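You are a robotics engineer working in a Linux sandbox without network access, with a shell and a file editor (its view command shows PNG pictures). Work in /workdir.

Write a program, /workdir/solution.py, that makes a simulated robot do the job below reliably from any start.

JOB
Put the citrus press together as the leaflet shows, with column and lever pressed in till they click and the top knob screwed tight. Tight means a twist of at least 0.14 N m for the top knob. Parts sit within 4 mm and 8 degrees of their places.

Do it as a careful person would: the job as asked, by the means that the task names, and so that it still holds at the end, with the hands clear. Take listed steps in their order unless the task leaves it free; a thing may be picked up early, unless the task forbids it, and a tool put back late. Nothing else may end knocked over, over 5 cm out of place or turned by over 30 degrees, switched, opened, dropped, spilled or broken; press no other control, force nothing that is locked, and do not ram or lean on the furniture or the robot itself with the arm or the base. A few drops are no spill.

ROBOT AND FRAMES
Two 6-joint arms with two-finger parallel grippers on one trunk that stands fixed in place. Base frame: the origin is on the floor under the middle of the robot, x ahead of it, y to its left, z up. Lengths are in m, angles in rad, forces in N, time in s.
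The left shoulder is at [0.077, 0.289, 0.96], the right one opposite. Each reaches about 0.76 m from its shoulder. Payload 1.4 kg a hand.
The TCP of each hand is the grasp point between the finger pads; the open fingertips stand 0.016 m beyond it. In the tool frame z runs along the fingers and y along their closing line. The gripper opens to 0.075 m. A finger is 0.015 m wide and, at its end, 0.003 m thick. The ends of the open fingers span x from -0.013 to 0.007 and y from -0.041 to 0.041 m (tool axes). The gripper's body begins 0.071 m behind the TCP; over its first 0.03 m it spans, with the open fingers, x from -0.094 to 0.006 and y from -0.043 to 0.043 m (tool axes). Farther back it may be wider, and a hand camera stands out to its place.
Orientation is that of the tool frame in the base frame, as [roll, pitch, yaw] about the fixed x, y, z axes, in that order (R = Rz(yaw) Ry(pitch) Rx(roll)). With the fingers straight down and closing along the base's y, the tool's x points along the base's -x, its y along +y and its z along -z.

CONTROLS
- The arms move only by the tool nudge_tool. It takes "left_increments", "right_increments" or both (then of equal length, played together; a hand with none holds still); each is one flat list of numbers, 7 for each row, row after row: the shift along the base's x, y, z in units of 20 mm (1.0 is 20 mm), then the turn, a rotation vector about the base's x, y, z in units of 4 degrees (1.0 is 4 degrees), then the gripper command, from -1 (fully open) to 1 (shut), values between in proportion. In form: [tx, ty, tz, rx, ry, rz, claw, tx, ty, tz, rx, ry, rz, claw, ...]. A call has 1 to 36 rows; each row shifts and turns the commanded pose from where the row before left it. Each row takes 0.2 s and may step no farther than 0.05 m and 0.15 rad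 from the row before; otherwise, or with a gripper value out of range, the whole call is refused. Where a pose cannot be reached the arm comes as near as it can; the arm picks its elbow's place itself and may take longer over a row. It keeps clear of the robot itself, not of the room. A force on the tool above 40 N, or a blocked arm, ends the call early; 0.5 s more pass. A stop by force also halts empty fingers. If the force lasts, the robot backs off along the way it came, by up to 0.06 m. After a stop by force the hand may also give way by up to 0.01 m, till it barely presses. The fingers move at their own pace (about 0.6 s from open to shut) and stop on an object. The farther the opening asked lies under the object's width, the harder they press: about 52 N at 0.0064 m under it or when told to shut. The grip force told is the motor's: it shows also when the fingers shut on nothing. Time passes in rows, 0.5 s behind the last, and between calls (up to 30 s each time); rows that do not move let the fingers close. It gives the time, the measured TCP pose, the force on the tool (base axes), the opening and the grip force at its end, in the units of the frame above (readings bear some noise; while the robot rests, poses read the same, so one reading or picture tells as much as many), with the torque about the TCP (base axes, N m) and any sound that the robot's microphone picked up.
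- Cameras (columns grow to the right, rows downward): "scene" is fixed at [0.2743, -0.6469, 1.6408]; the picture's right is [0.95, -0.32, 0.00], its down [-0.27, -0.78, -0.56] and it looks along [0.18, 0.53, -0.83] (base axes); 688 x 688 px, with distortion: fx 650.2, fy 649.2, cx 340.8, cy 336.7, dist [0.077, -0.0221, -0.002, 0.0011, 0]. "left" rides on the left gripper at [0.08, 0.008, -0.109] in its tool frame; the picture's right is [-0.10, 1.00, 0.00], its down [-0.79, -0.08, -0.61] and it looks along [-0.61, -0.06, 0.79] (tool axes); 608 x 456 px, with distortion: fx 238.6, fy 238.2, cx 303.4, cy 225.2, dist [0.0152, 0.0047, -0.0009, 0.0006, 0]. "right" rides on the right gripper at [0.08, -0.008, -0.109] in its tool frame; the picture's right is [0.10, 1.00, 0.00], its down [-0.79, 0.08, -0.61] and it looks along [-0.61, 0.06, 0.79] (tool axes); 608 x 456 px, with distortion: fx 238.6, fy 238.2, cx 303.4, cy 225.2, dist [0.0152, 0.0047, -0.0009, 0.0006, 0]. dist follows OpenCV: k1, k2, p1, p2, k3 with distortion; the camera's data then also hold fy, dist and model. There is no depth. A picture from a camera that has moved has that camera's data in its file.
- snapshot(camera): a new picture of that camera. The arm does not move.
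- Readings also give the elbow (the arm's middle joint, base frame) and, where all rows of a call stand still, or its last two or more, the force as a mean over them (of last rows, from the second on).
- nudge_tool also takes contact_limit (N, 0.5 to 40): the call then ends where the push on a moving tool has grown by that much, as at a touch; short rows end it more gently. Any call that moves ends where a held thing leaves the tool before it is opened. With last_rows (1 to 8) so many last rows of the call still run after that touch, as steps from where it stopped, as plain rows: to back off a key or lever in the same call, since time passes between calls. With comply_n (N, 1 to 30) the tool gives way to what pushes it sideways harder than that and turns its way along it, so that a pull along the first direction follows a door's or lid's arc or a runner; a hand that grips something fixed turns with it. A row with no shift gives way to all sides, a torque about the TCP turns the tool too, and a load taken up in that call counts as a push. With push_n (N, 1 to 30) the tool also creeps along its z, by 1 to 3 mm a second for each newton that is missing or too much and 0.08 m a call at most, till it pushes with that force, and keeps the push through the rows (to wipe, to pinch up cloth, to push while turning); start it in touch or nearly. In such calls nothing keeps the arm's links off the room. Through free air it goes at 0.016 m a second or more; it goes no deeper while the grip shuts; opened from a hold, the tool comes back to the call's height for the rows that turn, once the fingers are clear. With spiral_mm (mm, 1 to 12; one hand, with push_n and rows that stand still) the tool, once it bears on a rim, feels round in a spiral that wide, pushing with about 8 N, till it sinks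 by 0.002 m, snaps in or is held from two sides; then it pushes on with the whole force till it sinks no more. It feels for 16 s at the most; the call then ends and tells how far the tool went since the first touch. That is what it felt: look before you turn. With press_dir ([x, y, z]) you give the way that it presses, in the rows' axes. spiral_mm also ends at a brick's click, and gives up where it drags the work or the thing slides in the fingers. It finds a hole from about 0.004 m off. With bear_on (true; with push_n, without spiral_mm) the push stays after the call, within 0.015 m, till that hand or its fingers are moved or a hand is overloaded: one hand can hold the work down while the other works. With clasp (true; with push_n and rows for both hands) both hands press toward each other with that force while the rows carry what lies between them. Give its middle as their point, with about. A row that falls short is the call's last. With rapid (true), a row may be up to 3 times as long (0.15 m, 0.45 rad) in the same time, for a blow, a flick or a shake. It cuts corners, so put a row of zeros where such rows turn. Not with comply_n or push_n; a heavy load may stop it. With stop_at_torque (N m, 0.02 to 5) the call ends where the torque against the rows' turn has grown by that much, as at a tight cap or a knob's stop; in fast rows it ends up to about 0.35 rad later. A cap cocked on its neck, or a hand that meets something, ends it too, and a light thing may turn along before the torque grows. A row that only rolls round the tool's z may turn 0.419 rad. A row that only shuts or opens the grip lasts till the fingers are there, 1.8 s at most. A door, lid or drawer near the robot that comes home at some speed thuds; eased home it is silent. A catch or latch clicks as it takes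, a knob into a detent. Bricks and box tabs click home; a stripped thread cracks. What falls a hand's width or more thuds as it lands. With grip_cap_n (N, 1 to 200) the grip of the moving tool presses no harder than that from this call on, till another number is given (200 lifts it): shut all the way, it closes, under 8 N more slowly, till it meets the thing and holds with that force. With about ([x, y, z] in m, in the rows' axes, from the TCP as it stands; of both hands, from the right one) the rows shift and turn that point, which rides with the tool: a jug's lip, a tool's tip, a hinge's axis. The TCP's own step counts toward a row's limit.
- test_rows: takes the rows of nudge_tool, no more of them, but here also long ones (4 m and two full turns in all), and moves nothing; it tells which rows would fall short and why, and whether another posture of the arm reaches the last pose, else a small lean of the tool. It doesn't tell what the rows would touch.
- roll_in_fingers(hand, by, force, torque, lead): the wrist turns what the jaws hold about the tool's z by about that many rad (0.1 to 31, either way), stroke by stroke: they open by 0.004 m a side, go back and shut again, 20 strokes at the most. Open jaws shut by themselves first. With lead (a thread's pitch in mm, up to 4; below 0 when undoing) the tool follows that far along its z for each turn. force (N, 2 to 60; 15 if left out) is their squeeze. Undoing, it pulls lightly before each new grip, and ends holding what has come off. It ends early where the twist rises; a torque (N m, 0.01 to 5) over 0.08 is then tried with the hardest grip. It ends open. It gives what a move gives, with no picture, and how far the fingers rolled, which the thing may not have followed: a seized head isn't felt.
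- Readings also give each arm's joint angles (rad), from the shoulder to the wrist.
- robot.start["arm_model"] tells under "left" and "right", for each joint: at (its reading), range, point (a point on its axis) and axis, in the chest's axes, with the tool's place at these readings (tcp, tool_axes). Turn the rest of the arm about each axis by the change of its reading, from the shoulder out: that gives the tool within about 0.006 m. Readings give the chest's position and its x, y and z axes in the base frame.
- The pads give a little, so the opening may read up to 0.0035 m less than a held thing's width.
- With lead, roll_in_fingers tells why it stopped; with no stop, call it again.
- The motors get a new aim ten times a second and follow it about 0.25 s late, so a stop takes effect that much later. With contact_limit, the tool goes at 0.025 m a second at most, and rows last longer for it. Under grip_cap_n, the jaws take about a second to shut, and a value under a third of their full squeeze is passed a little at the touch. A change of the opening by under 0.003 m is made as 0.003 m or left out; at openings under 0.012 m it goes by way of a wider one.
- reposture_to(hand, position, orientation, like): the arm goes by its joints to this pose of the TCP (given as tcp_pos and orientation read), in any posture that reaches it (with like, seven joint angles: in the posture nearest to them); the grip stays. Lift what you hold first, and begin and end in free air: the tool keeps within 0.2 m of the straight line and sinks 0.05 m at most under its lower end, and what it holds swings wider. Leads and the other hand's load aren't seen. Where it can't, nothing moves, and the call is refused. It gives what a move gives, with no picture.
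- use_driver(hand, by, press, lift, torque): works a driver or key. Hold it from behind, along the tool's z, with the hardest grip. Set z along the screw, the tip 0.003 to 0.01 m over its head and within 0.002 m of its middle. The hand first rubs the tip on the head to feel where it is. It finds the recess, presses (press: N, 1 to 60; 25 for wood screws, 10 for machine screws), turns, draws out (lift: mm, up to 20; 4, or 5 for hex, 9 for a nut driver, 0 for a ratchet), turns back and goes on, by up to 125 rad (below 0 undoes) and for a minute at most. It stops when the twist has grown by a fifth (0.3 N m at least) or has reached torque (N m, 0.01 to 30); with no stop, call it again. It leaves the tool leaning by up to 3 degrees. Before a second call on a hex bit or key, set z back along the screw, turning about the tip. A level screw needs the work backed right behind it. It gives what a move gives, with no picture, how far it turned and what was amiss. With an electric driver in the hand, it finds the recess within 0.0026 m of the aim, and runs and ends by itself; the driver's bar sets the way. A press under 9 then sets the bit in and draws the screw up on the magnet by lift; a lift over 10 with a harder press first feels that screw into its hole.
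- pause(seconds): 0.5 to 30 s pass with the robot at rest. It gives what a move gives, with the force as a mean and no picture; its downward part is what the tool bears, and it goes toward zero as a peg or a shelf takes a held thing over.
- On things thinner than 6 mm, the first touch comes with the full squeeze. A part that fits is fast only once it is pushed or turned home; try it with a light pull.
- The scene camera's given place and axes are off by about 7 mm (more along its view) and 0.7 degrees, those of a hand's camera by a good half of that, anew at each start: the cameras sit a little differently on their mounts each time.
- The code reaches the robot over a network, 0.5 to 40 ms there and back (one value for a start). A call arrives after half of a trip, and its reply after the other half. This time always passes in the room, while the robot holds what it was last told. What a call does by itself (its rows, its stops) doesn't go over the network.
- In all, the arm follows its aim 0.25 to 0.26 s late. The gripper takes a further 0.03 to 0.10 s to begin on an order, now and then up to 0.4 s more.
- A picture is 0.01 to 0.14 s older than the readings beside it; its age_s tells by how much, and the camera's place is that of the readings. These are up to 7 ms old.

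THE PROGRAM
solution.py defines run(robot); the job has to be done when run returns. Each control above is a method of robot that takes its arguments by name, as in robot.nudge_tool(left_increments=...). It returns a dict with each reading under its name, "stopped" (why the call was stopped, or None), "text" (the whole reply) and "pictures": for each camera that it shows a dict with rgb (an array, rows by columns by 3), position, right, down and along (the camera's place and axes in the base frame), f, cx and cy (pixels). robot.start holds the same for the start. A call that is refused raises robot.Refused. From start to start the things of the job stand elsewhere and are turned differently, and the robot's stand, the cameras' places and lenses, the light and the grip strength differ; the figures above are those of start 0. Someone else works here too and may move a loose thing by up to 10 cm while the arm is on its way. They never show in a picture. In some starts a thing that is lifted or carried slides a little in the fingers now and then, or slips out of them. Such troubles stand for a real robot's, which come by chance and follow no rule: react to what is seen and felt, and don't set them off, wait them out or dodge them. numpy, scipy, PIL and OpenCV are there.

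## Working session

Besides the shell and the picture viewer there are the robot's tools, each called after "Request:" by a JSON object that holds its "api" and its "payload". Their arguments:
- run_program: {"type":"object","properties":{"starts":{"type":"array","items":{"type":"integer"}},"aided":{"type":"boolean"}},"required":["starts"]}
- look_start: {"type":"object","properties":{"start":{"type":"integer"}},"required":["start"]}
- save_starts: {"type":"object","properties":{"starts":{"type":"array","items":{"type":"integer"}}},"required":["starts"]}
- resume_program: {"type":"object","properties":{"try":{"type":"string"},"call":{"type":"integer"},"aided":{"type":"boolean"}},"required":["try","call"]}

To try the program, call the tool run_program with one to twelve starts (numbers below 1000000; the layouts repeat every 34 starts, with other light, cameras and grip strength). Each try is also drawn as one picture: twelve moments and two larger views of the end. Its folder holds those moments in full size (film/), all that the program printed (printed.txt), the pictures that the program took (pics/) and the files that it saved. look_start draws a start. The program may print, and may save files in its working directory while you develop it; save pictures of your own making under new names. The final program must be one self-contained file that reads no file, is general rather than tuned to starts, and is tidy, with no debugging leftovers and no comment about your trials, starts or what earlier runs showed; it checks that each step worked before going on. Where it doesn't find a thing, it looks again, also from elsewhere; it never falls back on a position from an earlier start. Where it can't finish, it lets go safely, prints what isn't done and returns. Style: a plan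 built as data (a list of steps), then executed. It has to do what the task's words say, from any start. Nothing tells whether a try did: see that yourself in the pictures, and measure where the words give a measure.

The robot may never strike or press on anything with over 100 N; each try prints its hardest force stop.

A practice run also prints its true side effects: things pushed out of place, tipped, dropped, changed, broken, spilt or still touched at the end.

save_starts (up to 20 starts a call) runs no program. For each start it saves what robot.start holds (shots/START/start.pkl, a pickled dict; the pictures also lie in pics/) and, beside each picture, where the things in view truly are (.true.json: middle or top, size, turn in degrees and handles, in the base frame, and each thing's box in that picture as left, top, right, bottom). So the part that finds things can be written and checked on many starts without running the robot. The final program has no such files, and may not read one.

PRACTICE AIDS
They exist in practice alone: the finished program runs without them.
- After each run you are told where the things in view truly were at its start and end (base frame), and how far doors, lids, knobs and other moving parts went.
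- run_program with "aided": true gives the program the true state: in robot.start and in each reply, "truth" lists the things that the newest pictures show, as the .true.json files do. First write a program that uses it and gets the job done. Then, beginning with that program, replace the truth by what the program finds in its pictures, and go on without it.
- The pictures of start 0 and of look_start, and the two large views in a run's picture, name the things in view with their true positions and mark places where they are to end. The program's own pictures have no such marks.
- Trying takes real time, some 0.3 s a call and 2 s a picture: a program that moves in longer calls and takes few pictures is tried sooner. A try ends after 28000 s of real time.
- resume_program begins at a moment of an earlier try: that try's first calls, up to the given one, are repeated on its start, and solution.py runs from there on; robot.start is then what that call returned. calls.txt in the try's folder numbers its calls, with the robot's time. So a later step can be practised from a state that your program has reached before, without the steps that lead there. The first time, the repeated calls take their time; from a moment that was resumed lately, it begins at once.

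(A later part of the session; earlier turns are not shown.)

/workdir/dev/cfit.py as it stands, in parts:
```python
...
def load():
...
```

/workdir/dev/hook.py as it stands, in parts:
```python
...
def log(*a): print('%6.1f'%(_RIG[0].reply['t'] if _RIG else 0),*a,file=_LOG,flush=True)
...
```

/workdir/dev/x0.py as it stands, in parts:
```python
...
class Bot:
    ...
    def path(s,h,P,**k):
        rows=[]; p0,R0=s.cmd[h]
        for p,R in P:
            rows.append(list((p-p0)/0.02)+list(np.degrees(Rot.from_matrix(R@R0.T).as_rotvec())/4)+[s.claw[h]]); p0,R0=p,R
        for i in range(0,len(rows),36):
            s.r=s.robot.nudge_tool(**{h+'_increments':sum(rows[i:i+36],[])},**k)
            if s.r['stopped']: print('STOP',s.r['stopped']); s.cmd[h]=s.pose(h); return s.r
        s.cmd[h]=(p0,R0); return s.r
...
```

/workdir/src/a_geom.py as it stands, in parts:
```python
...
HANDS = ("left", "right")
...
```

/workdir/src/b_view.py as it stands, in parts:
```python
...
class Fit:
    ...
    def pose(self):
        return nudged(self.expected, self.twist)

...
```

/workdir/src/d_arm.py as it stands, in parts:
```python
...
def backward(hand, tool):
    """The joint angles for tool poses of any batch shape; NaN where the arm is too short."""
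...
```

```bash
cd /workdir; cat src/h_rig.py dev/hook.py dev/e5.py dev/lib.py dev/build.py dev/t9.py dev/mont.py
```

```text
# ---------------------------------------------------------------- moving and looking

class Snag(Exception):
    """Something did not go as meant; the step that meets it tries anew."""


def other_hand(hand):
    return HANDS[1 - HANDS.index(hand)]


def raised(T, height):
    return shift(z=height) @ T


def eased(count):
    run = np.arange(1, count + 1) / count
    return run * run * (3 - 2 * run)


class Rig:
    """The robot with its belief: moves in the true base frame, and takes pictures into the belief."""

    DRAG = np.array([2.5, 5.0, 2.0, 4.0, 4.5, 3.5]) * 1e-3

    def __init__(self, robot):
        self.robot, self.belief, self.reply = robot, Belief(), robot.start
        self.aim = {hand: self.reading(hand) for hand in HANDS}
        self.asked = {hand: FULL_OPEN for hand in HANDS}
        self.bias = {hand: np.zeros(6) for hand in HANDS}
        self.way = {hand: np.zeros(6) for hand in HANDS}
        self.sounds = []
        self.note(robot.start)
        for camera in ("scene", *HANDS):
            self.mount(View(camera, robot.start["pictures"][camera]))

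    def mount(self, view):
        """Start a camera's pose off; a hand's camera is set right by the fingers that it sees."""
        name, hand = view.camera + " camera", view.camera if view.camera in HANDS else None
        local = nominal_mount(hand) if hand else view.told
        axes = np.kron(np.eye(2), local[:3, :3])
        doubt = spread_of((3, 3, 5.5), 0.35) if hand else spread_of((6, 6, 11), 0.6)
        self.belief.put(name, local, axes @ doubt @ axes.T, hand)
        if hand:
            view.pose, tool = self.belief.pose(name), self.tool(hand)
            fingers, body = gripper_meshes(hand, round(self.opening(hand) / MM))
            slopes, doubt = self.belief.between(hand, name)
            fit = Fit(view, fingers, tool, doubt, [(body, tool)])
            if fit.support > 0.4:
                self.belief.learn(slopes, doubt, fit.twist, fit.left)

    def reading(self, hand):
        return pose(self.reply[hand + "_tcp_pos"], Rotation.from_euler("xyz", self.reply[hand + "_orientation"]).as_matrix())

    def note(self, reply):
        self.reply = reply
        self.sounds += [str(value) for key, value in reply.items() if "sound" in key or "heard" in key]
        for hand in HANDS:
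            swing, lift, _, elbow, pitch, yaw, roll = reply[hand + "_joint angles"]
            side = 1 if hand == "right" else -1
            q = np.array([side * swing, lift, elbow, pitch, np.pi / 2 - yaw, side * roll])
            q += np.linalg.lstsq(jacobian(hand, q), twist_between(forward(hand, q), self.reading(hand)), rcond=0.02)[0]
            self.belief.moved(hand, q)

    def tool(self, hand):
        return self.belief.pose(hand)

    def joints(self, hand):
        return self.belief.arms[hand].q

    def opening(self, hand):
        return self.reply[hand + "_opening"]

    def room(self, hand, ignore=(), alone=False):
        other = other_hand(hand)
        return Room(self.belief, hand, ignore, None if alone else arm_balls(self.belief, other, self.opening(other)))

    def play(self, hand, aims, **options):
        """Send the commanded poses as rows; returns why they ended early, or None."""
        rows, last = [], self.aim[hand]
        for aim in aims:
            step = twist_between(last, aim)
            count = 1 + int(max(np.linalg.norm(step[:3]) / 0.048, np.linalg.norm(step[3:]) / 0.145))
            rows += [[*step[:3] / count / 0.02, *step[3:] / count / (4 * DEG), 1 - 2 * self.asked[hand] / FULL_OPEN]] * count
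            last = aim
        for first in range(0, len(rows), 36):
            flat = [float(x) for row in rows[first:first + 36] for x in row]
            self.note(self.robot.nudge_tool(**{hand + "_increments": flat}, **options))
            ended = self.reply["stopped"] or next((key for key in self.reply if "out of reach" in key), None)
            if ended:
                self.relax(hand)
                return ended
        self.aim[hand] = last
        return None

    def relax(self, hand):
        self.aim[hand], self.bias[hand], self.way[hand] = self.reading(hand), np.zeros(6), np.zeros(6)

    def follow(self, hand, postures, **options):
        """Go through joint postures, aiming ahead of each joint's friction and of the load's sag."""
        aims, last = [], self.joints(hand)
        for q in postures:
            if leeway(q) < -0.12:
                raise Snag("out of reach")
            self.way[hand] = np.clip(self.way[hand] + (q - last) / 0.002, -1, 1)
            aims.append(forward(hand, np.clip(q + self.way[hand] * self.DRAG + self.bias[hand], JOINT_LOW - [0, 0, 0.12, 0, 0, 0], JOINT_HIGH)))
            last = q
        return self.play(hand, aims, **options)

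    def travel(self, hand, goal, ignore=()):
        """Go to a joint posture by a free way."""
        path = self.room(hand, ignore).route(self.joints(hand), goal, self.opening(hand))
        if path is None:
            raise Snag("no free way")
        postures = []
        for a, b in zip(path, path[1:]):
            tools = forward(hand, np.linspace(a, b, 9))
            length, turn = np.sum([gap(A, B) for A, B in zip(tools, tools[1:])], 0)
            count = 2 + int(max(length / 0.03, turn / 0.095, abs(b - a).max() / 0.12))
            postures += [a + (b - a) * u for u in eased(count)] + [b]
        ended = self.follow(hand, postures)
        if ended:
            raise Snag(ended)

    def slide(self, hand, goal, step=0.012, start=None, **options):
        """Go to a tool pose in a straight line; returns why it ended early, or None."""
        start = self.tool(hand) if start is None else start
        twist = twist_between(start, goal)
        count = 1 + int(max(np.linalg.norm(twist[:3]) / step, np.linalg.norm(twist[3:]) / 0.06))
        tools = np.array([nudged(start, twist * u) for u in eased(count)])
        return self.follow(hand, self.belief.arms[hand].joints(tools), **options)

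    def settle(self, hand, goal, sideways=0.0008, upward=0.0015, point=(0, 0, 0), tries=8):
        """Correct in free air till a point of the tool frame is where the goal puts it; tells whether it got there."""
        wanted = self.belief.arms[hand].joints(goal)
        for attempt in range(tries + 1):
            miss = carry(goal, point) - carry(self.tool(hand), point)
            if np.linalg.norm(miss[:2]) < sideways and abs(miss[2]) < upward and gap(self.tool(hand), goal)[1] < 0.7 * DEG:
                return True
            if attempt < tries:
                self.bias[hand] = np.clip(self.bias[hand] + 0.6 * (wanted - self.joints(hand)), -0.05, 0.05)
                self.follow(hand, [wanted])
        return False

    def jaws(self, hand, opening, force=None):
        self.asked[hand] = opening
        self.play(hand, [self.aim[hand]], **({"grip_cap_n": force} if force else {}))

    def picture(self, camera):
        view = View(camera, self.robot.snapshot(camera=camera)["pictures"][camera])
        self.mask(view)
        return view

    def mask(self, view):
        view.pose = self.belief.pose(view.camera + " camera")
        pieces, centres, radii = [(TRUNK, np.eye(4))] if view.camera == "scene" else [], [], []
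        for hand, arm in self.belief.arms.items():
            pieces += [(mesh, self.tool(hand)) for mesh in gripper_meshes(hand, round(self.opening(hand) / MM))]
            links, sizes = link_balls(hand, arm.q + arm.bent(arm.q))
            centres += list(links)
            radii += list(sizes * 1.1)
            if hand != view.camera:
                centres += list(carry(self.tool(hand), [(x, 0, -0.123) for x in np.linspace(0.089, 0, 9)]))
                radii += [0.021] + [0.011] * 8
        view.block(pieces, (centres, radii))

    def study(self, view, first=()):
        """Learn from each part that the picture should show, the surest first; returns the fits by name."""
        belief, camera, worth = self.belief, view.camera + " camera", {}
        for name in belief.parts():
            points = carry(belief.pose(name), PARTS[name].hull)
            size = view.shows(points).sum() * (view.focal[0] * 0.008 / max(view.depth(points.mean(0)), 0.05)) ** 2
            if size > 500 or (name in first and size > 0):
                worth[name] = size / (np.trace(belief.between(name, camera)[1][:3, :3]) + 0.002 ** 2)
        return {name: belief.sight(view, name) for name in sorted(worth, key=worth.get, reverse=True)}

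    def look(self, camera, first=()):
        return self.study(self.picture(camera), first)

    def viewpoints(self, hand, target, distances):
        """Free postures from which the hand's camera sees the target, with the unit rays from the target to the camera."""
        room, mount = self.room(hand), self.belief.local[hand + " camera"]
        ahead = np.arctan2(*(target - SHOULDER[hand])[1::-1])
        turn, tilt, distance, aside = np.array(list(itertools.product(
            np.arange(-100, 101, 12.5) * DEG, np.arange(-10, 91, 10) * DEG, distances, (-0.5, 0, 0.5)))).T
        tools = np.tile(np.eye(4), (len(turn), 1, 1))
        tools[:, :3, :3] = aimed(ahead + turn, tilt)
        local = carry(mount, unit(np.c_[aside, 0 * aside - 0.42, 0 * aside + 1]) * distance[:, None])
        tools[:, :3, 3] = target - np.einsum("nij,nj->ni", tools[:, :3, :3], local)
        q = room.arm.joints(tools)
        able = leeway(q) > 0.1
        able[able] = room.clearance(q[able], self.opening(hand)) > 0.028
        rays = placed(tools[able], mount[None, :3, 3])[:, 0] - target
        return q[able], rays, abs(aside[able])


# ======================= DEV HOOKS
import pickle, os, time, hashlib
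np.set_printoptions(precision=1,suppress=True,linewidth=200)
_NAME={'press base':'base','ring arm':'ring arm','press head':'head','square spacer':'spacer','rubber buffer':'buffer','juice cup':'cup','juice funnel':'funnel','strainer cone':'strainer','top knob':'knob','return spring':'spring','square column':'column','press lever':'lever','press leaflet':'leaflet'}
_CEN={'base':(0,-55,22.5),'ring arm':(0,-51,13.5),'head':(7,-47.5,22.5),'column':(0,0,108),'lever':(0,0,71),'leaflet':(0,0,132.5)}
def _truepose(t):
    n=_NAME[t['name']]; c=np.array(_CEN.get(n,(0,0,t['size'][2]*500)))*MM; R=rot_z(t['yaw']*DEG)
    if n=='column': R=R@rot_y(-np.pi/2)
    if n=='lever': R=R@rot_x(-np.pi/2)
    ctr=np.array(t['centre'])
    if n not in('column','lever') and abs(t['foot_top_z'][0]-0.74)<0.0006: ctr[2]=0.74+c[2]
    return shift(*ctr)@R@shift(*-c)
_LOG=open('log.txt','w'); _T0=time.time(); _RIG=[]; _TRUTH={}; _N=[0]
def log(*a): print('%6.1f'%(_RIG[0].reply['t'] if _RIG else 0),*a,file=_LOG,flush=True)
def tw(A,B): t=twist_between(A,B); return np.r_[t[:3]*1e3,t[3:]/DEG]
try:
    for _n,_g in pickle.load(open(_GRASPS,'rb')).items(): PARTS[_n].__dict__['grasps']=_g
except Exception as e: print('no grasp cache',e)
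class _Robot:
    def __init__(s,r): s.r=r; s.start=r.start; s.Refused=r.Refused; s.keep(r.start)
    def keep(s,r):
        for t in r.get('truth') or []:
            if t['name'] in _NAME: _TRUTH[_NAME[t['name']]]=t
    def __getattr__(s,k):
        def f(**a):
            r=getattr(s.r,k)(**a); s.keep(r); _N[0]+=1
            odd={k:v for k,v in r.items() if v and not any(x in k for x in('tcp_pos','orientation','wrist_force','moment','opening','grasp_force','joint','elbow','chest','mean force','pictures','truth')) and k not in('t','text')}
            if odd and k!='snapshot': log('  REPLY',_N[0],odd)
            return r
        return f
_init=Rig.__init__
def _i(s,robot): _init(s,_Robot(robot)); _RIG[:]=[s]
Rig.__init__=_i
_study=Rig.study; os.makedirs('o',exist_ok=True)
def _s(s,view,first=()):
    import copy
    pickle.dump((view.camera,view.rgb.astype(np.uint8),view.focal,view.middle,view.lens,view.told,s.belief.__dict__|{'arms':{h:a.__dict__ for h,a in s.belief.arms.items()}},{h:s.opening(h) for h in HANDS},dict(_TRUTH)),open(f'o/{_N[0]:04d}_{view.camera}.pkl','wb'))
    F=_study(s,view,first); view.pose=s.belief.pose(view.camera+' camera')
    im=cv2.resize(view.rgb[...,::-1].astype(np.uint8),None,fx=2,fy=2,interpolation=cv2.INTER_CUBIC)
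    for n,f in F.items():
        if len(f.trace) and n in s.belief.local:
            for p in view.project(carry(s.belief.pose(n),f.trace.points)): cv2.circle(im,tuple(np.round(((p+0.5)*2-0.5)*4).astype(int)),2,(0,255,0) if f.good else (0,0,255),-1,cv2.LINE_AA,2)
    cv2.imwrite(f'o/{_N[0]:04d}_{view.camera}.jpg',im[:560] if view.camera!='scene' else im,[1,88])
    log(' look',_N[0],view.camera,' '.join(f"{n[:3]}{'' if f.good else '!'}:{f.support:.2f}/{f.surprise:.1f}" for n,f in F.items() if f.seen))
    return F
Rig.study=_s
def truth(*names):
    r=_RIG[0]; r.robot.snapshot(camera='scene')
    for n in names: t=_TRUTH[n]; log('  TRUTH',n,t['centre'],t['yaw'],t['tilt'],t['foot_top_z'],{k:v for k,v in t.items() if k not in('name','centre','yaw','tilt','foot_top_z','size')})
def aided_start(robot):
    rig=Rig(robot); B=rig.belief; rng=np.random.default_rng(0)
    for n,t in _TRUTH.items():
        if n=='leaflet': continue
        B.put(n,nudged(_truepose(t),np.r_[rng.normal(size=2)*0.002,0,0,0,rng.normal()*DEG]),spread_of((5,5,1 if n=='lever' else 0.15),(2,2,3) if n=='lever' else (0.1,0.1,3 if n!='spring' else 90)))
    for c in ('scene',*HANDS):
        v=View(c,robot.start['pictures'][c]); rig.mask(v)
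        if c=='scene': rig.study(v)
    centre=carry(B.pose('base'),PARTS['base'].mesh.centre)
    for h in HANDS:
        seen=[]; home=rig.joints(h)
        for k in range(4):
            q,rays,aside=rig.viewpoints(h,centre,(0.28,0.34))
            low=B.arms[h].tool(q)[:,2,3]<0.86
            score=-9*low-0.3*aside+(np.min([np.linalg.norm(q-s,axis=1) for s in seen],0) if seen else -np.linalg.norm(q-home,axis=1))-3*np.maximum(0.6-unit(rays)[:,2],0)
            rig.travel(h,q[score.argmax()]); seen.append(rig.joints(h)); rig.look(h)
            log(h,rig.joints(h),tw(rig.reading(h),rig.tool(h)),np.sqrt(np.diag(B.between(h,'base')[1]))*[1e3,1e3,1e3,57,57,57])
        rig.travel(h,home)
    log({n:tw(_truepose(_TRUTH[n]),B.pose(n))[[0,1,2,5]] for n in B.parts()})
    return rig
def run(robot):
    rig=aided_start(robot); B=rig.belief; h='right'; rng=np.random.default_rng(1)
    for k in range(10):
        T=pose((rng.uniform(.42,.55),rng.uniform(-.3,-.15),rng.uniform(0.87,1.0)),aimed(rng.uniform(-.3,.3),rng.uniform(0.6,1.1)))
        rig.travel(h,B.arms[h].joints(raised(T,0.03))); e0=tw(rig.tool(h),raised(T,0.03)); rig.slide(h,T); E=[tw(rig.tool(h),T)]
        for i in range(6):
            if rig.settle(h,T,tries=0): break
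            rig.settle(h,T,tries=1); E.append(tw(rig.tool(h),T))
        log('travel',e0[:3],'slide',*[e[:3] for e in E],E[-1][3:],'bias',rig.bias[h]*1e3)
        E=[]
        for i in range(1,6): rig.slide(h,raised(T,-0.004*i)); E.append(tw(rig.tool(h),raised(T,-0.004*i)))
        log('   down',*[e[:3] for e in E])
import sys,glob,pickle
sys.path.insert(0,'/workdir/dev')
for f in sorted(glob.glob('/workdir/src/*.py')): exec(compile(open(f).read(),f,'exec'))
np.set_printoptions(precision=2,suppress=True,linewidth=170)
def draw(view,items,sc=2,crop=None):
    im=cv2.resize(view.rgb[...,::-1].astype(np.uint8),None,fx=sc,fy=sc,interpolation=cv2.INTER_CUBIC)
    for u,col in items:
        for p in u: cv2.circle(im,tuple(np.round(((p+0.5)*sc-0.5)*4).astype(int)),2,col,-1,cv2.LINE_AA,2)
    if crop is not None:
        x0,y0,x1,y1=[int(c*sc) for c in crop]; im=np.pad(im,((900,900),(900,900),(0,0)))[y0+900:y1+900,x0+900:x1+900]
    return np.ascontiguousarray(im)
def sheet(ims,cols,name='/workdir/v/a.png'):
    H=max(i.shape[0] for i in ims); W=max(i.shape[1] for i in ims)
    ims=[np.pad(i,((0,H-i.shape[0]),(0,W-i.shape[1]),(0,0))) for i in ims]
    while len(ims)%cols: ims.append(ims[0]*0)
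    cv2.imwrite(name,np.vstack([np.hstack(ims[i:i+cols]) for i in range(0,len(ims),cols)]))
def label(im,s): cv2.putText(im,str(s),(3,14),0,0.5,(0,255,0),1); return im
import json,time,hashlib,os
import cadm
NAME={k:(v if v!='ring' else 'ring arm') for k,v in cadm.NAME.items()}
def layout(s):
    T={}
    for f in glob.glob(f'/workdir/shots/{s}/pics/*.true.json'):
        for t in json.load(open(f))['things']:
            if t['name'] in NAME: T[NAME[t['name']]]=cadm.truepose(t)
    return T
def cached():
    key=hashlib.md5((open('/workdir/src/e_parts.py').read()+open('/workdir/src/d_arm.py').read()).encode()).hexdigest()[:8]; f=f'/tmp/gr_{key}.pkl'
    if not os.path.exists(f): pickle.dump({n:p.grasps for n,p in PARTS.items() if p.pinches},open(f,'wb'))
    for n,g in pickle.load(open(f,'rb')).items(): PARTS[n].__dict__['grasps']=g
def azt(T): 
    z=T[:3,2]; x=-T[:3,0]; y=T[:3,1]; out=np.cross(y,UP); return round(np.arctan2(out[1],out[0])/DEG),round(np.arctan2(z@unit(out),-z[2])/DEG)
# usage: build.py [dev files...]  -> solution.py
import sys,glob,hashlib,os,subprocess
src=''.join(open(f).read() for f in sorted(glob.glob('/workdir/src/*.py')))
if len(sys.argv)>1:
    key=hashlib.md5((open('/workdir/src/e_parts.py').read()+open('/workdir/src/d_arm.py').read()).encode()).hexdigest()[:8]; f=f'/tmp/gr_{key}.pkl'
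    if not os.path.exists(f): subprocess.run(['python','-c','import sys;sys.path.insert(0,"/workdir/dev");from lib import *;cached()'])
    src+=f'\n_GRASPS={f!r}\n'+''.join(open('/workdir/dev/'+f+'.py').read() for f in sys.argv[1:])
open('/workdir/solution.py','w').write(src); compile(src,'s','exec'); print(len(src.splitlines()),'lines')
from lib import *
cached()
ORDER=['column','cup','spacer','ring arm','funnel','strainer','spring','head','buffer','knob','lever']
RISE={'column':0.045,'cup':0.03,'spacer':0.2,'ring arm':0.16,'funnel':0.04,'strainer':0.04,'spring':0.133,'head':0.085,'buffer':0.04,'knob':0.025,'lever':0.035}
for s in map(int,sys.argv[1:]):
    B=Belief(); L=layout(s); out=[]; t=time.time()
    for h in HANDS: B.moved(h,np.array([0,.3,1.5,1.2,0,0]))
    for n,T in L.items(): B.put(n,T,np.eye(6))
    for n in ORDER:
        p=PARTS[n]; goal=B.pose('base')@p.seat; txt=''
        for h in HANDS:
            R=Room(B,h,[n]); a=Access(R,p,B.pose(n)@p.alike,0.06,0.014); b=Access(R,p,goal@p.alike,RISE[n],0.01)
            r,c=cheapest_grasps(p.grasps[1],[a,b])
            if len(r): txt+=f'{h[0].upper()}{c[0]:.1f}/{azt(b.tools[r[0],b.cost[r[0]].argmin()])[1]}'
            else: txt+=h[0]+('p' if len(cheapest_grasps(p.grasps[1],[a])[0]) else '-')+('g' if len(cheapest_grasps(p.grasps[1],[b])[0]) else '-')
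        out.append(f'{n[:3]} {txt}'); B.put(n,goal,np.eye(6))
    print(s,' '.join(out),round(time.time()-t),flush=True)
import sys, cv2, numpy as np
# usage: mont.py out cols scale files... (file may be path@x0,y0,x1,y1)
out=sys.argv[1]; cols=int(sys.argv[2]); sc=float(sys.argv[3]); ims=[]
for f in sys.argv[4:]:
    p,*c=f.split('@'); im=cv2.imread(p)
    if c: x0,y0,x1,y1=map(int,c[0].split(',')); im=im[y0:y1,x0:x1]
    im=cv2.resize(im,None,fx=sc,fy=sc,interpolation=cv2.INTER_CUBIC if sc>1 else cv2.INTER_AREA)
    cv2.putText(im,p.split('/')[-1][:-4],(3,14),0,0.5,(0,255,0),1); ims.append(im)
H=max(i.shape[0] for i in ims); W=max(i.shape[1] for i in ims)
ims=[np.pad(i,((0,H-i.shape[0]),(0,W-i.shape[1]),(0,0))) for i in ims]
while len(ims)%cols: ims.append(ims[0]*0)
cv2.imwrite(out,np.vstack([np.hstack(ims[i:i+cols]) for i in range(0,len(ims),cols)]))
```

View /workdir/start0/pics/000_scene.png

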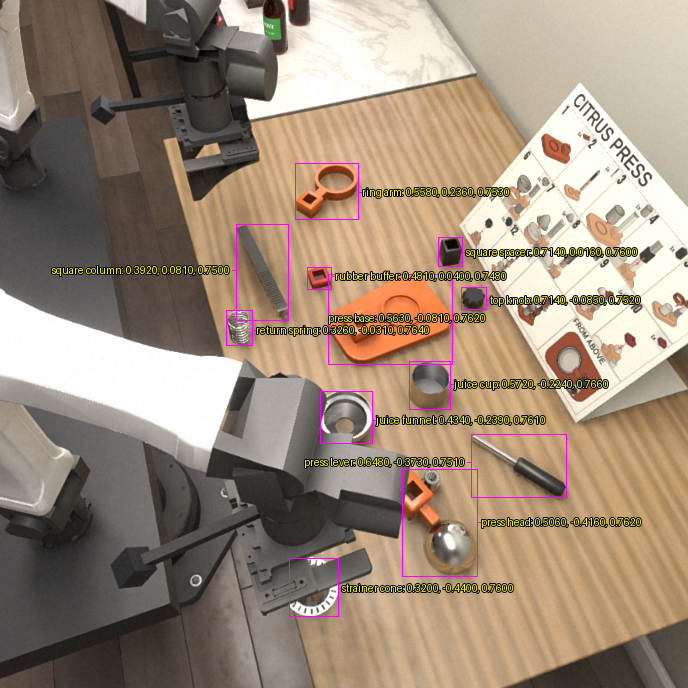

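```bash
cd /workdir; cat > /tmp/a.py <<'E'
import sys; sys.path.insert(0,'/workdir/dev')
from lib import *
np.set_printoptions(precision=3)
for s in (0,5,8,17):
    st=pickle.load(open(f'/workdir/shots/{s}/start.pkl','rb'))
    for h in HANDS:
        T=pose(st[h+'_tcp_pos'],Rotation.from_euler('xyz',st[h+'_orientation']).as_matrix())
        print(s,h,np.array(st[h+'_joint angles']),backward(h,T))
L=pickle.load(open('/workdir/runs/006_start19/log.pkl','rb')); print(type(L),len(L))
E
python /tmp/a.py; cat runs/010_start8/log.txt | cut -c1-250; ls runs/010_start8
```

```text
0 left [0.555 0.293 0.    1.555 1.29  1.564 0.552] [-0.553  0.292  1.554  1.29  -0.007 -0.55 ]
0 right [-0.532  0.079  0.     1.733  1.321  1.59  -0.529] [-0.533  0.078  1.734  1.321 -0.021 -0.529]
5 left [0.541 0.278 0.    1.573 1.286 1.578 0.541] [-0.541  0.277  1.574  1.287  0.007 -0.542]
5 right [0.742 0.241 0.    1.515 1.382 1.573 0.737] [ 0.741  0.242  1.513  1.383 -0.001  0.736]
8 left [0.316 0.286 0.    1.569 1.304 1.567 0.316] [-0.316  0.286  1.569  1.304 -0.004 -0.316]
8 right [-0.461  0.108  0.     1.789  1.246  1.574 -0.461] [-0.461  0.106  1.791  1.245 -0.005 -0.461]
17 left [0.766 0.298 0.    1.391 1.447 1.573 0.766] [-0.767  0.299  1.389  1.449  0.002 -0.766]
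17 right [0.236 0.171 0.    1.707 1.26  1.566 0.236] [0.236 0.172 1.706 1.26  0.005 0.235]
<class 'list'> 89
   0.0  look 0 scene hea:0.65/1.4 bas:0.70/0.3 rin:0.82/0.8 lev:0.76/0.5 col:0.78/0.7 spa:0.81/0.8 spr:0.53/0.4 str:0.93/0.4 buf:0.74/0.5
   4.4  look 2 left bas:0.71/2.1 rin:0.84/1.0 spa:0.78/0.8 fun:0.66/1.1 hea:0.63/1.1 buf:0.76/0.5 kno:0.78/0.4 lev:0.66/0.7
   4.4 left [-0.6  0.5  1.3  1.   0.2 -0.4] [-2.6 -5.7  6.2 -2.5 -2.5  0.5] [1.1 0.8 0.8 0.2 0.2 0.3]
  10.8  look 4 left bas!:0.09/2.4 fun!:0.12/2.4 hea!:0.09/0.8 cup!:0.14/2.7 spr!:0.14/3.2 kno!:0.10/3.3 str!:0.28/1.8 col!:0.02/0.5 spa!:0.01/0.1
  10.8 left [-0.6  0.8  0.7  1.8 -0.5  1.7] [-32.8 -28.4  72.6   0.9   1.9   0.6] [2.7 2.5 1.9 0.8 0.6 0.5]
calls.txt
film
film.png
log.txt
o
pics
printed.txt
solution.py
```

```bash
cd /workdir; sed -i 's|np.pi / 2 - yaw, side \* roll|side * (np.pi / 2 - yaw), side * roll|' src/h_rig.py; python dev/build.py hook e5
```

```text
1335 lines
```

Request:
{"api": "run_program", "payload": {"starts": [8], "aided": true}}

```text
start 8: the program ran to its end; ended at 131 s after 103 calls; force stops 0; side effects: none; picture: runs/011_start8/film.png
truly, at the start (base frame, m): press base middle [0.465, -0.072, 0.762], turned -84.0 degrees; juice cup middle [0.301, -0.059, 0.766], turned -102.0 degrees; square spacer middle [0.401, 0.043, 0.76], turned -80.0 degrees; ring arm middle [0.521, 0.15, 0.753], turned 179.0 degrees; juice funnel middle [0.417, -0.22, 0.761], turned -123.0 degrees; strainer cone middle [0.324, -0.391, 0.76], turned -95.0 degrees; return spring middle [0.28, 0.136, 0.764], turned -78.0 degrees; press head middle [0.457, -0.392, 0.762], turned 165.0 degrees; rubber buffer middle [0.61, 0.256, 0.748], turned -74.0 degrees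; square column middle [0.337, 0.16, 0.75], turned 91.0 degrees; top knob middle [0.556, -0.226, 0.752], turned 46.0 degrees; press lever middle [0.653, -0.321, 0.751], turned 179.0 degrees
truly, at the end (base frame, m): press base middle [0.465, -0.072, 0.762], turned -84.0 degrees; juice cup middle [0.301, -0.059, 0.766], turned -102.0 degrees; square spacer middle [0.401, 0.043, 0.76], turned -80.0 degrees; ring arm middle [0.521, 0.15, 0.753], turned 179.0 degrees; juice funnel middle [0.417, -0.22, 0.761], turned -123.0 degrees; strainer cone middle [0.324, -0.391, 0.76], turned -95.0 degrees; return spring middle [0.28, 0.136, 0.764], turned -78.0 degrees; press head middle [0.457, -0.392, 0.762], turned 165.0 degrees; rubber buffer middle [0.61, 0.256, 0.748], turned -74.0 degrees; square column middle [0.337, 0.16, 0.75], turned 91.0 degrees; top knob middle [0.556, -0.226, 0.752], turned 46.0 degrees; press lever middle [0.653, -0.321, 0.751], turned 179.0 degrees; press leaflet middle [0.817, -0.061, 0.873], turned -88.0 degrees
```

```bash
cd /workdir; cat runs/011_start8/log.txt | cut -c1-330
```

```text
   0.0  look 0 scene hea:0.65/1.4 bas:0.70/0.3 rin:0.82/0.8 lev:0.76/0.5 col:0.78/0.7 spa:0.81/0.8 spr:0.53/0.4 str:0.93/0.4 buf:0.74/0.5
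   4.2  look 2 left bas:0.72/2.1 rin:0.85/1.2 spa:0.78/1.0 fun:0.65/1.3 hea:0.64/0.8 buf:0.75/0.6 kno:0.75/0.4 lev:0.68/0.8
   4.2 left [-0.6  0.5  1.3  1.   0.2 -0.4] [-2.8 -6.   6.7 -2.5 -2.6  0.5] [1.1 0.7 0.8 0.2 0.2 0.3]
  10.5  look 4 left bas:0.75/1.1 spa:0.80/1.4 col:0.64/1.5 spr:0.47/1.6 fun:0.72/0.4 hea:0.57/0.5 cup:0.61/0.8 kno:0.72/1.2 str:0.51/0.7
  10.5 left [-0.5  0.8  1.1  1.4 -0.5  1.8] [ 0.2 -4.6  2.6 -1.9 -2.4  0.5] [0.6 0.6 0.5 0.2 0.2 0.2]
  14.3  look 6 left bas:0.68/1.9 cup:0.65/2.6 fun:0.69/0.6 hea:0.63/0.6 str:0.64/0.4 kno:0.79/0.1 lev:0.69/0.4
  14.3 left [-0.7  1.   0.5  1.3 -0.2  0.5] [-4.6 -5.4  4.4 -2.3 -2.1  0.7] [0.5 0.6 0.5 0.2 0.2 0.2]
  20.0  look 8 left bas:0.71/1.8 spr:0.52/0.8 col:0.58/1.5 spa:0.77/0.8 rin:0.71/0.9 cup:0.48/2.6 buf:0.70/0.4
  20.0 left [-0.9  0.7  1.2  1.4  0.5 -1.7] [ -5.  -11.1   1.5  -3.1  -1.9   0.8] [0.5 0.5 0.5 0.2 0.2 0.2]
  27.0  look 11 right bas:0.73/1.1 cup:0.58/1.8 fun:0.68/1.8 kno:0.68/1.2 rin:0.64/0.8 spa:0.66/0.3 col:0.53/0.5 spr:0.37/0.5 lev:0.82/0.5 buf:0.63/0.3
  27.0 right [ 0.3  0.1  1.9  0.7  0.3 -0.6] [-1.6 -5.8 -2.3 -0.8  2.7 -0.6] [0.6 0.6 0.5 0.2 0.2 0.2]
  33.0  look 13 right bas:0.66/1.6 cup:0.60/0.9 fun:0.64/1.2 hea:0.46/0.3 str:0.64/1.2 kno:0.73/0.4 lev:0.72/0.5
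  33.0 right [ 0.9  0.3  1.6  1.3 -0.5  1.9] [ 4.4 -8.5  2.1 -2.   1.4 -0.4] [0.6 0.6 0.6 0.2 0.2 0.2]
  41.9  look 16 right bas:0.73/1.4 fun:0.65/1.6 rin:0.77/1.2 cup:0.57/0.8 spa:0.65/0.6 col:0.65/0.9 spr!:0.32/0.3 buf:0.76/0.6
  41.9 right [ 0.5  0.8  0.9  1.4  0.2 -1.7] [-0.8 -7.6 -2.1 -1.4  2.5 -0.4] [0.5 0.5 0.5 0.2 0.2 0.2]
  48.0  look 18 right bas:0.73/1.3 fun:0.65/1.2 hea:0.49/1.0 rin:0.76/1.6 col:0.44/1.8 spa:0.77/0.4 kno:0.79/0.3 lev:0.72/0.1 buf:0.66/0.5
  48.0 right [ 0.6  0.6  1.   1.3 -0.1  0.5] [ 0.7 -7.1 -1.  -1.4  2.3 -0.4] [0.6 0.5 0.5 0.2 0.2 0.2]
  52.0 {'base': array([ 0.1, -0.1,  0.1,  0.3]), 'cup': array([-0.5, -0.5,  0.2,  1.2]), 'spacer': array([ 0.1,  0.2, -0. , -0.4]), 'ring arm': array([ 0.9,  1.1,  0. , -0.2]), 'funnel': array([-0.2, -0.7,  0.1, -2. ]), 'strainer': array([-0.7, -1.3,  0. , -0.1]), 'spring': array([-0. ,  1. , -0.1, -2.5]), 'head': array([ 0.4, -
  57.4 travel [ 0.1  0.2 -1. ] slide [ 0.6 -1.6 -1.2] [0.4 0.1 0.8] [-0.1 -0.2  0.2] bias [-2.7  2.1 -0.5  0.1  0.8  0.2]
  61.0    down [-0.4  0.1  0.1] [ 1.1 -0.5  1. ] [-0.5  0.  -0.5] [ 0.1 -0.  -0.4] [-0.3  0.1  0.2]
  66.3 travel [-0.3  1.3  2.1] slide [-1.   0.2  0.9] [-0.7 -0.4  0.7] [1.5 2.  1.9] [-0.3  0.4 -1.1] [ 0.3  0.  -0.2] bias [ 0.8 -2.6 -1.4  1.4 -1.  -2.4]
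  70.0    down [-1.2 -1.1 -1.4] [-1.3  0.2 -1.5] [-1.4  0.6 -1.9] [-0.7 -1.3 -2.1] [-1.2  0.2 -1.8]
  73.4 travel [0.2 0.3 0.7] slide [-0.9 -0.6 -1.7] [-0.6  0.2  0.1] [-0.2  0.1  0.3] bias [ 0.5 -3.1  3.7 -3.2 -2.1 -0.3]
  77.0    down [-0.5 -0.3 -1. ] [-0.6 -0.2 -0.3] [-0.1  0.1 -0.2] [-0.5  0.1 -1.4] [ 0.2  0.2 -0.6]
  79.9 travel [ 0.7 -0.6  0.4] slide [ 0.1 -0.1 -0.8] [-0.1  0.5 -0. ] bias [ 0.5 -3.1  3.7 -3.2 -2.1 -0.3]
  83.6    down [-0.6 -0.2 -0.3] [-0.1  0.3 -0.5] [-0.4 -1.5 -0.5] [-0.1 -0.5 -0.6] [-0.1 -0.  -0. ]
  87.8 travel [1.6 0.3 0.4] slide [ 0.4 -0.8 -0.9] [ 0.5 -0.6 -0.9] [ 0.1  0.  -0. ] bias [-1.1 -1.1  3.6 -4.5 -0.6 -0.4]
  91.4    down [-0.7 -0.7 -0.1] [-0.2 -0.6 -0.6] [-0.8 -0.6 -0.2] [ 0.2  0.4 -0.1] [0.1 0.1 0. ]
  99.2 travel [0.7 0.3 2.7] slide [ 0.  -1.7 -0.1] [2.  1.9 2.3] [-0.7 -0.5 -1. ] [ 0.2 -1.4  0.5] [0.  1.4 0.4] [-1.  -0.2 -1.1] [ 1.1 -0.   1.4] [ 0.  -0.3  0.1] bias [-1.5 -2.   3.  -4.  -1.8  1.3]
 102.9    down [-0.4 -0.8 -2.6] [ 0.2  1.2 -1. ] [ 0.9 -0.1 -0.3] [ 0.2 -0.2  0.2] [-0.3  0.1  0. ]
 106.1 travel [-0.3  0.3  1.1] slide [ 0.1  0.5 -0.3] [0.2 0.1 0.3] bias [-1.5 -2.   3.  -4.  -1.8  1.3]
 109.8    down [ 0.2  0.  -0.7] [ 0.2  0.6 -0.9] [ 0.3 -0.1 -0.9] [-0.8 -0.2 -0.9] [-0.3 -0.1 -0.6]
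 113.1 travel [ 0.5 -0.2 -0.4] slide [-0.4 -0.1 -1.2] [-0.2 -0.1  0. ] bias [-1.5 -2.   3.  -4.  -1.8  1.3]
 116.8    down [-0.1 -0.9 -2. ] [-0.4  0.8 -1.6] [-0.5 -0.7 -1.1] [ 0.3 -0.2 -0.2] [-0.5  1.1  0.3]
 119.9 travel [-1.4 -0.5 -0. ] slide [ 0.1  0.4 -1.5] [-0.2  0.1  0.2] bias [-1.5 -2.   3.  -4.  -1.8  1.3]
 123.6    down [ 0.3  0.2 -1. ] [-0.9 -0.5 -1.4] [-0.2 -0.5 -0.2] [-0.2  0.8 -0.7] [-0.6 -0.4 -0.7]
 127.8 travel [ 1.8 -0.2  1.7] slide [-0.5  0.7 -0.2] [ 0.5 -0.8  1.3] [0.1 0.6 0.9] [-0.  -0.3  0.1] bias [-1.8 -2.9  0.5  0.2 -1.7  2.4]
 131.4    down [-0.9 -0.1 -2.6] [-0.8 -0.6 -1.1] [-0.4  0.1 -1. ] [-0.4  0.8 -2.1] [-0.6 -0.2 -1.9]
```

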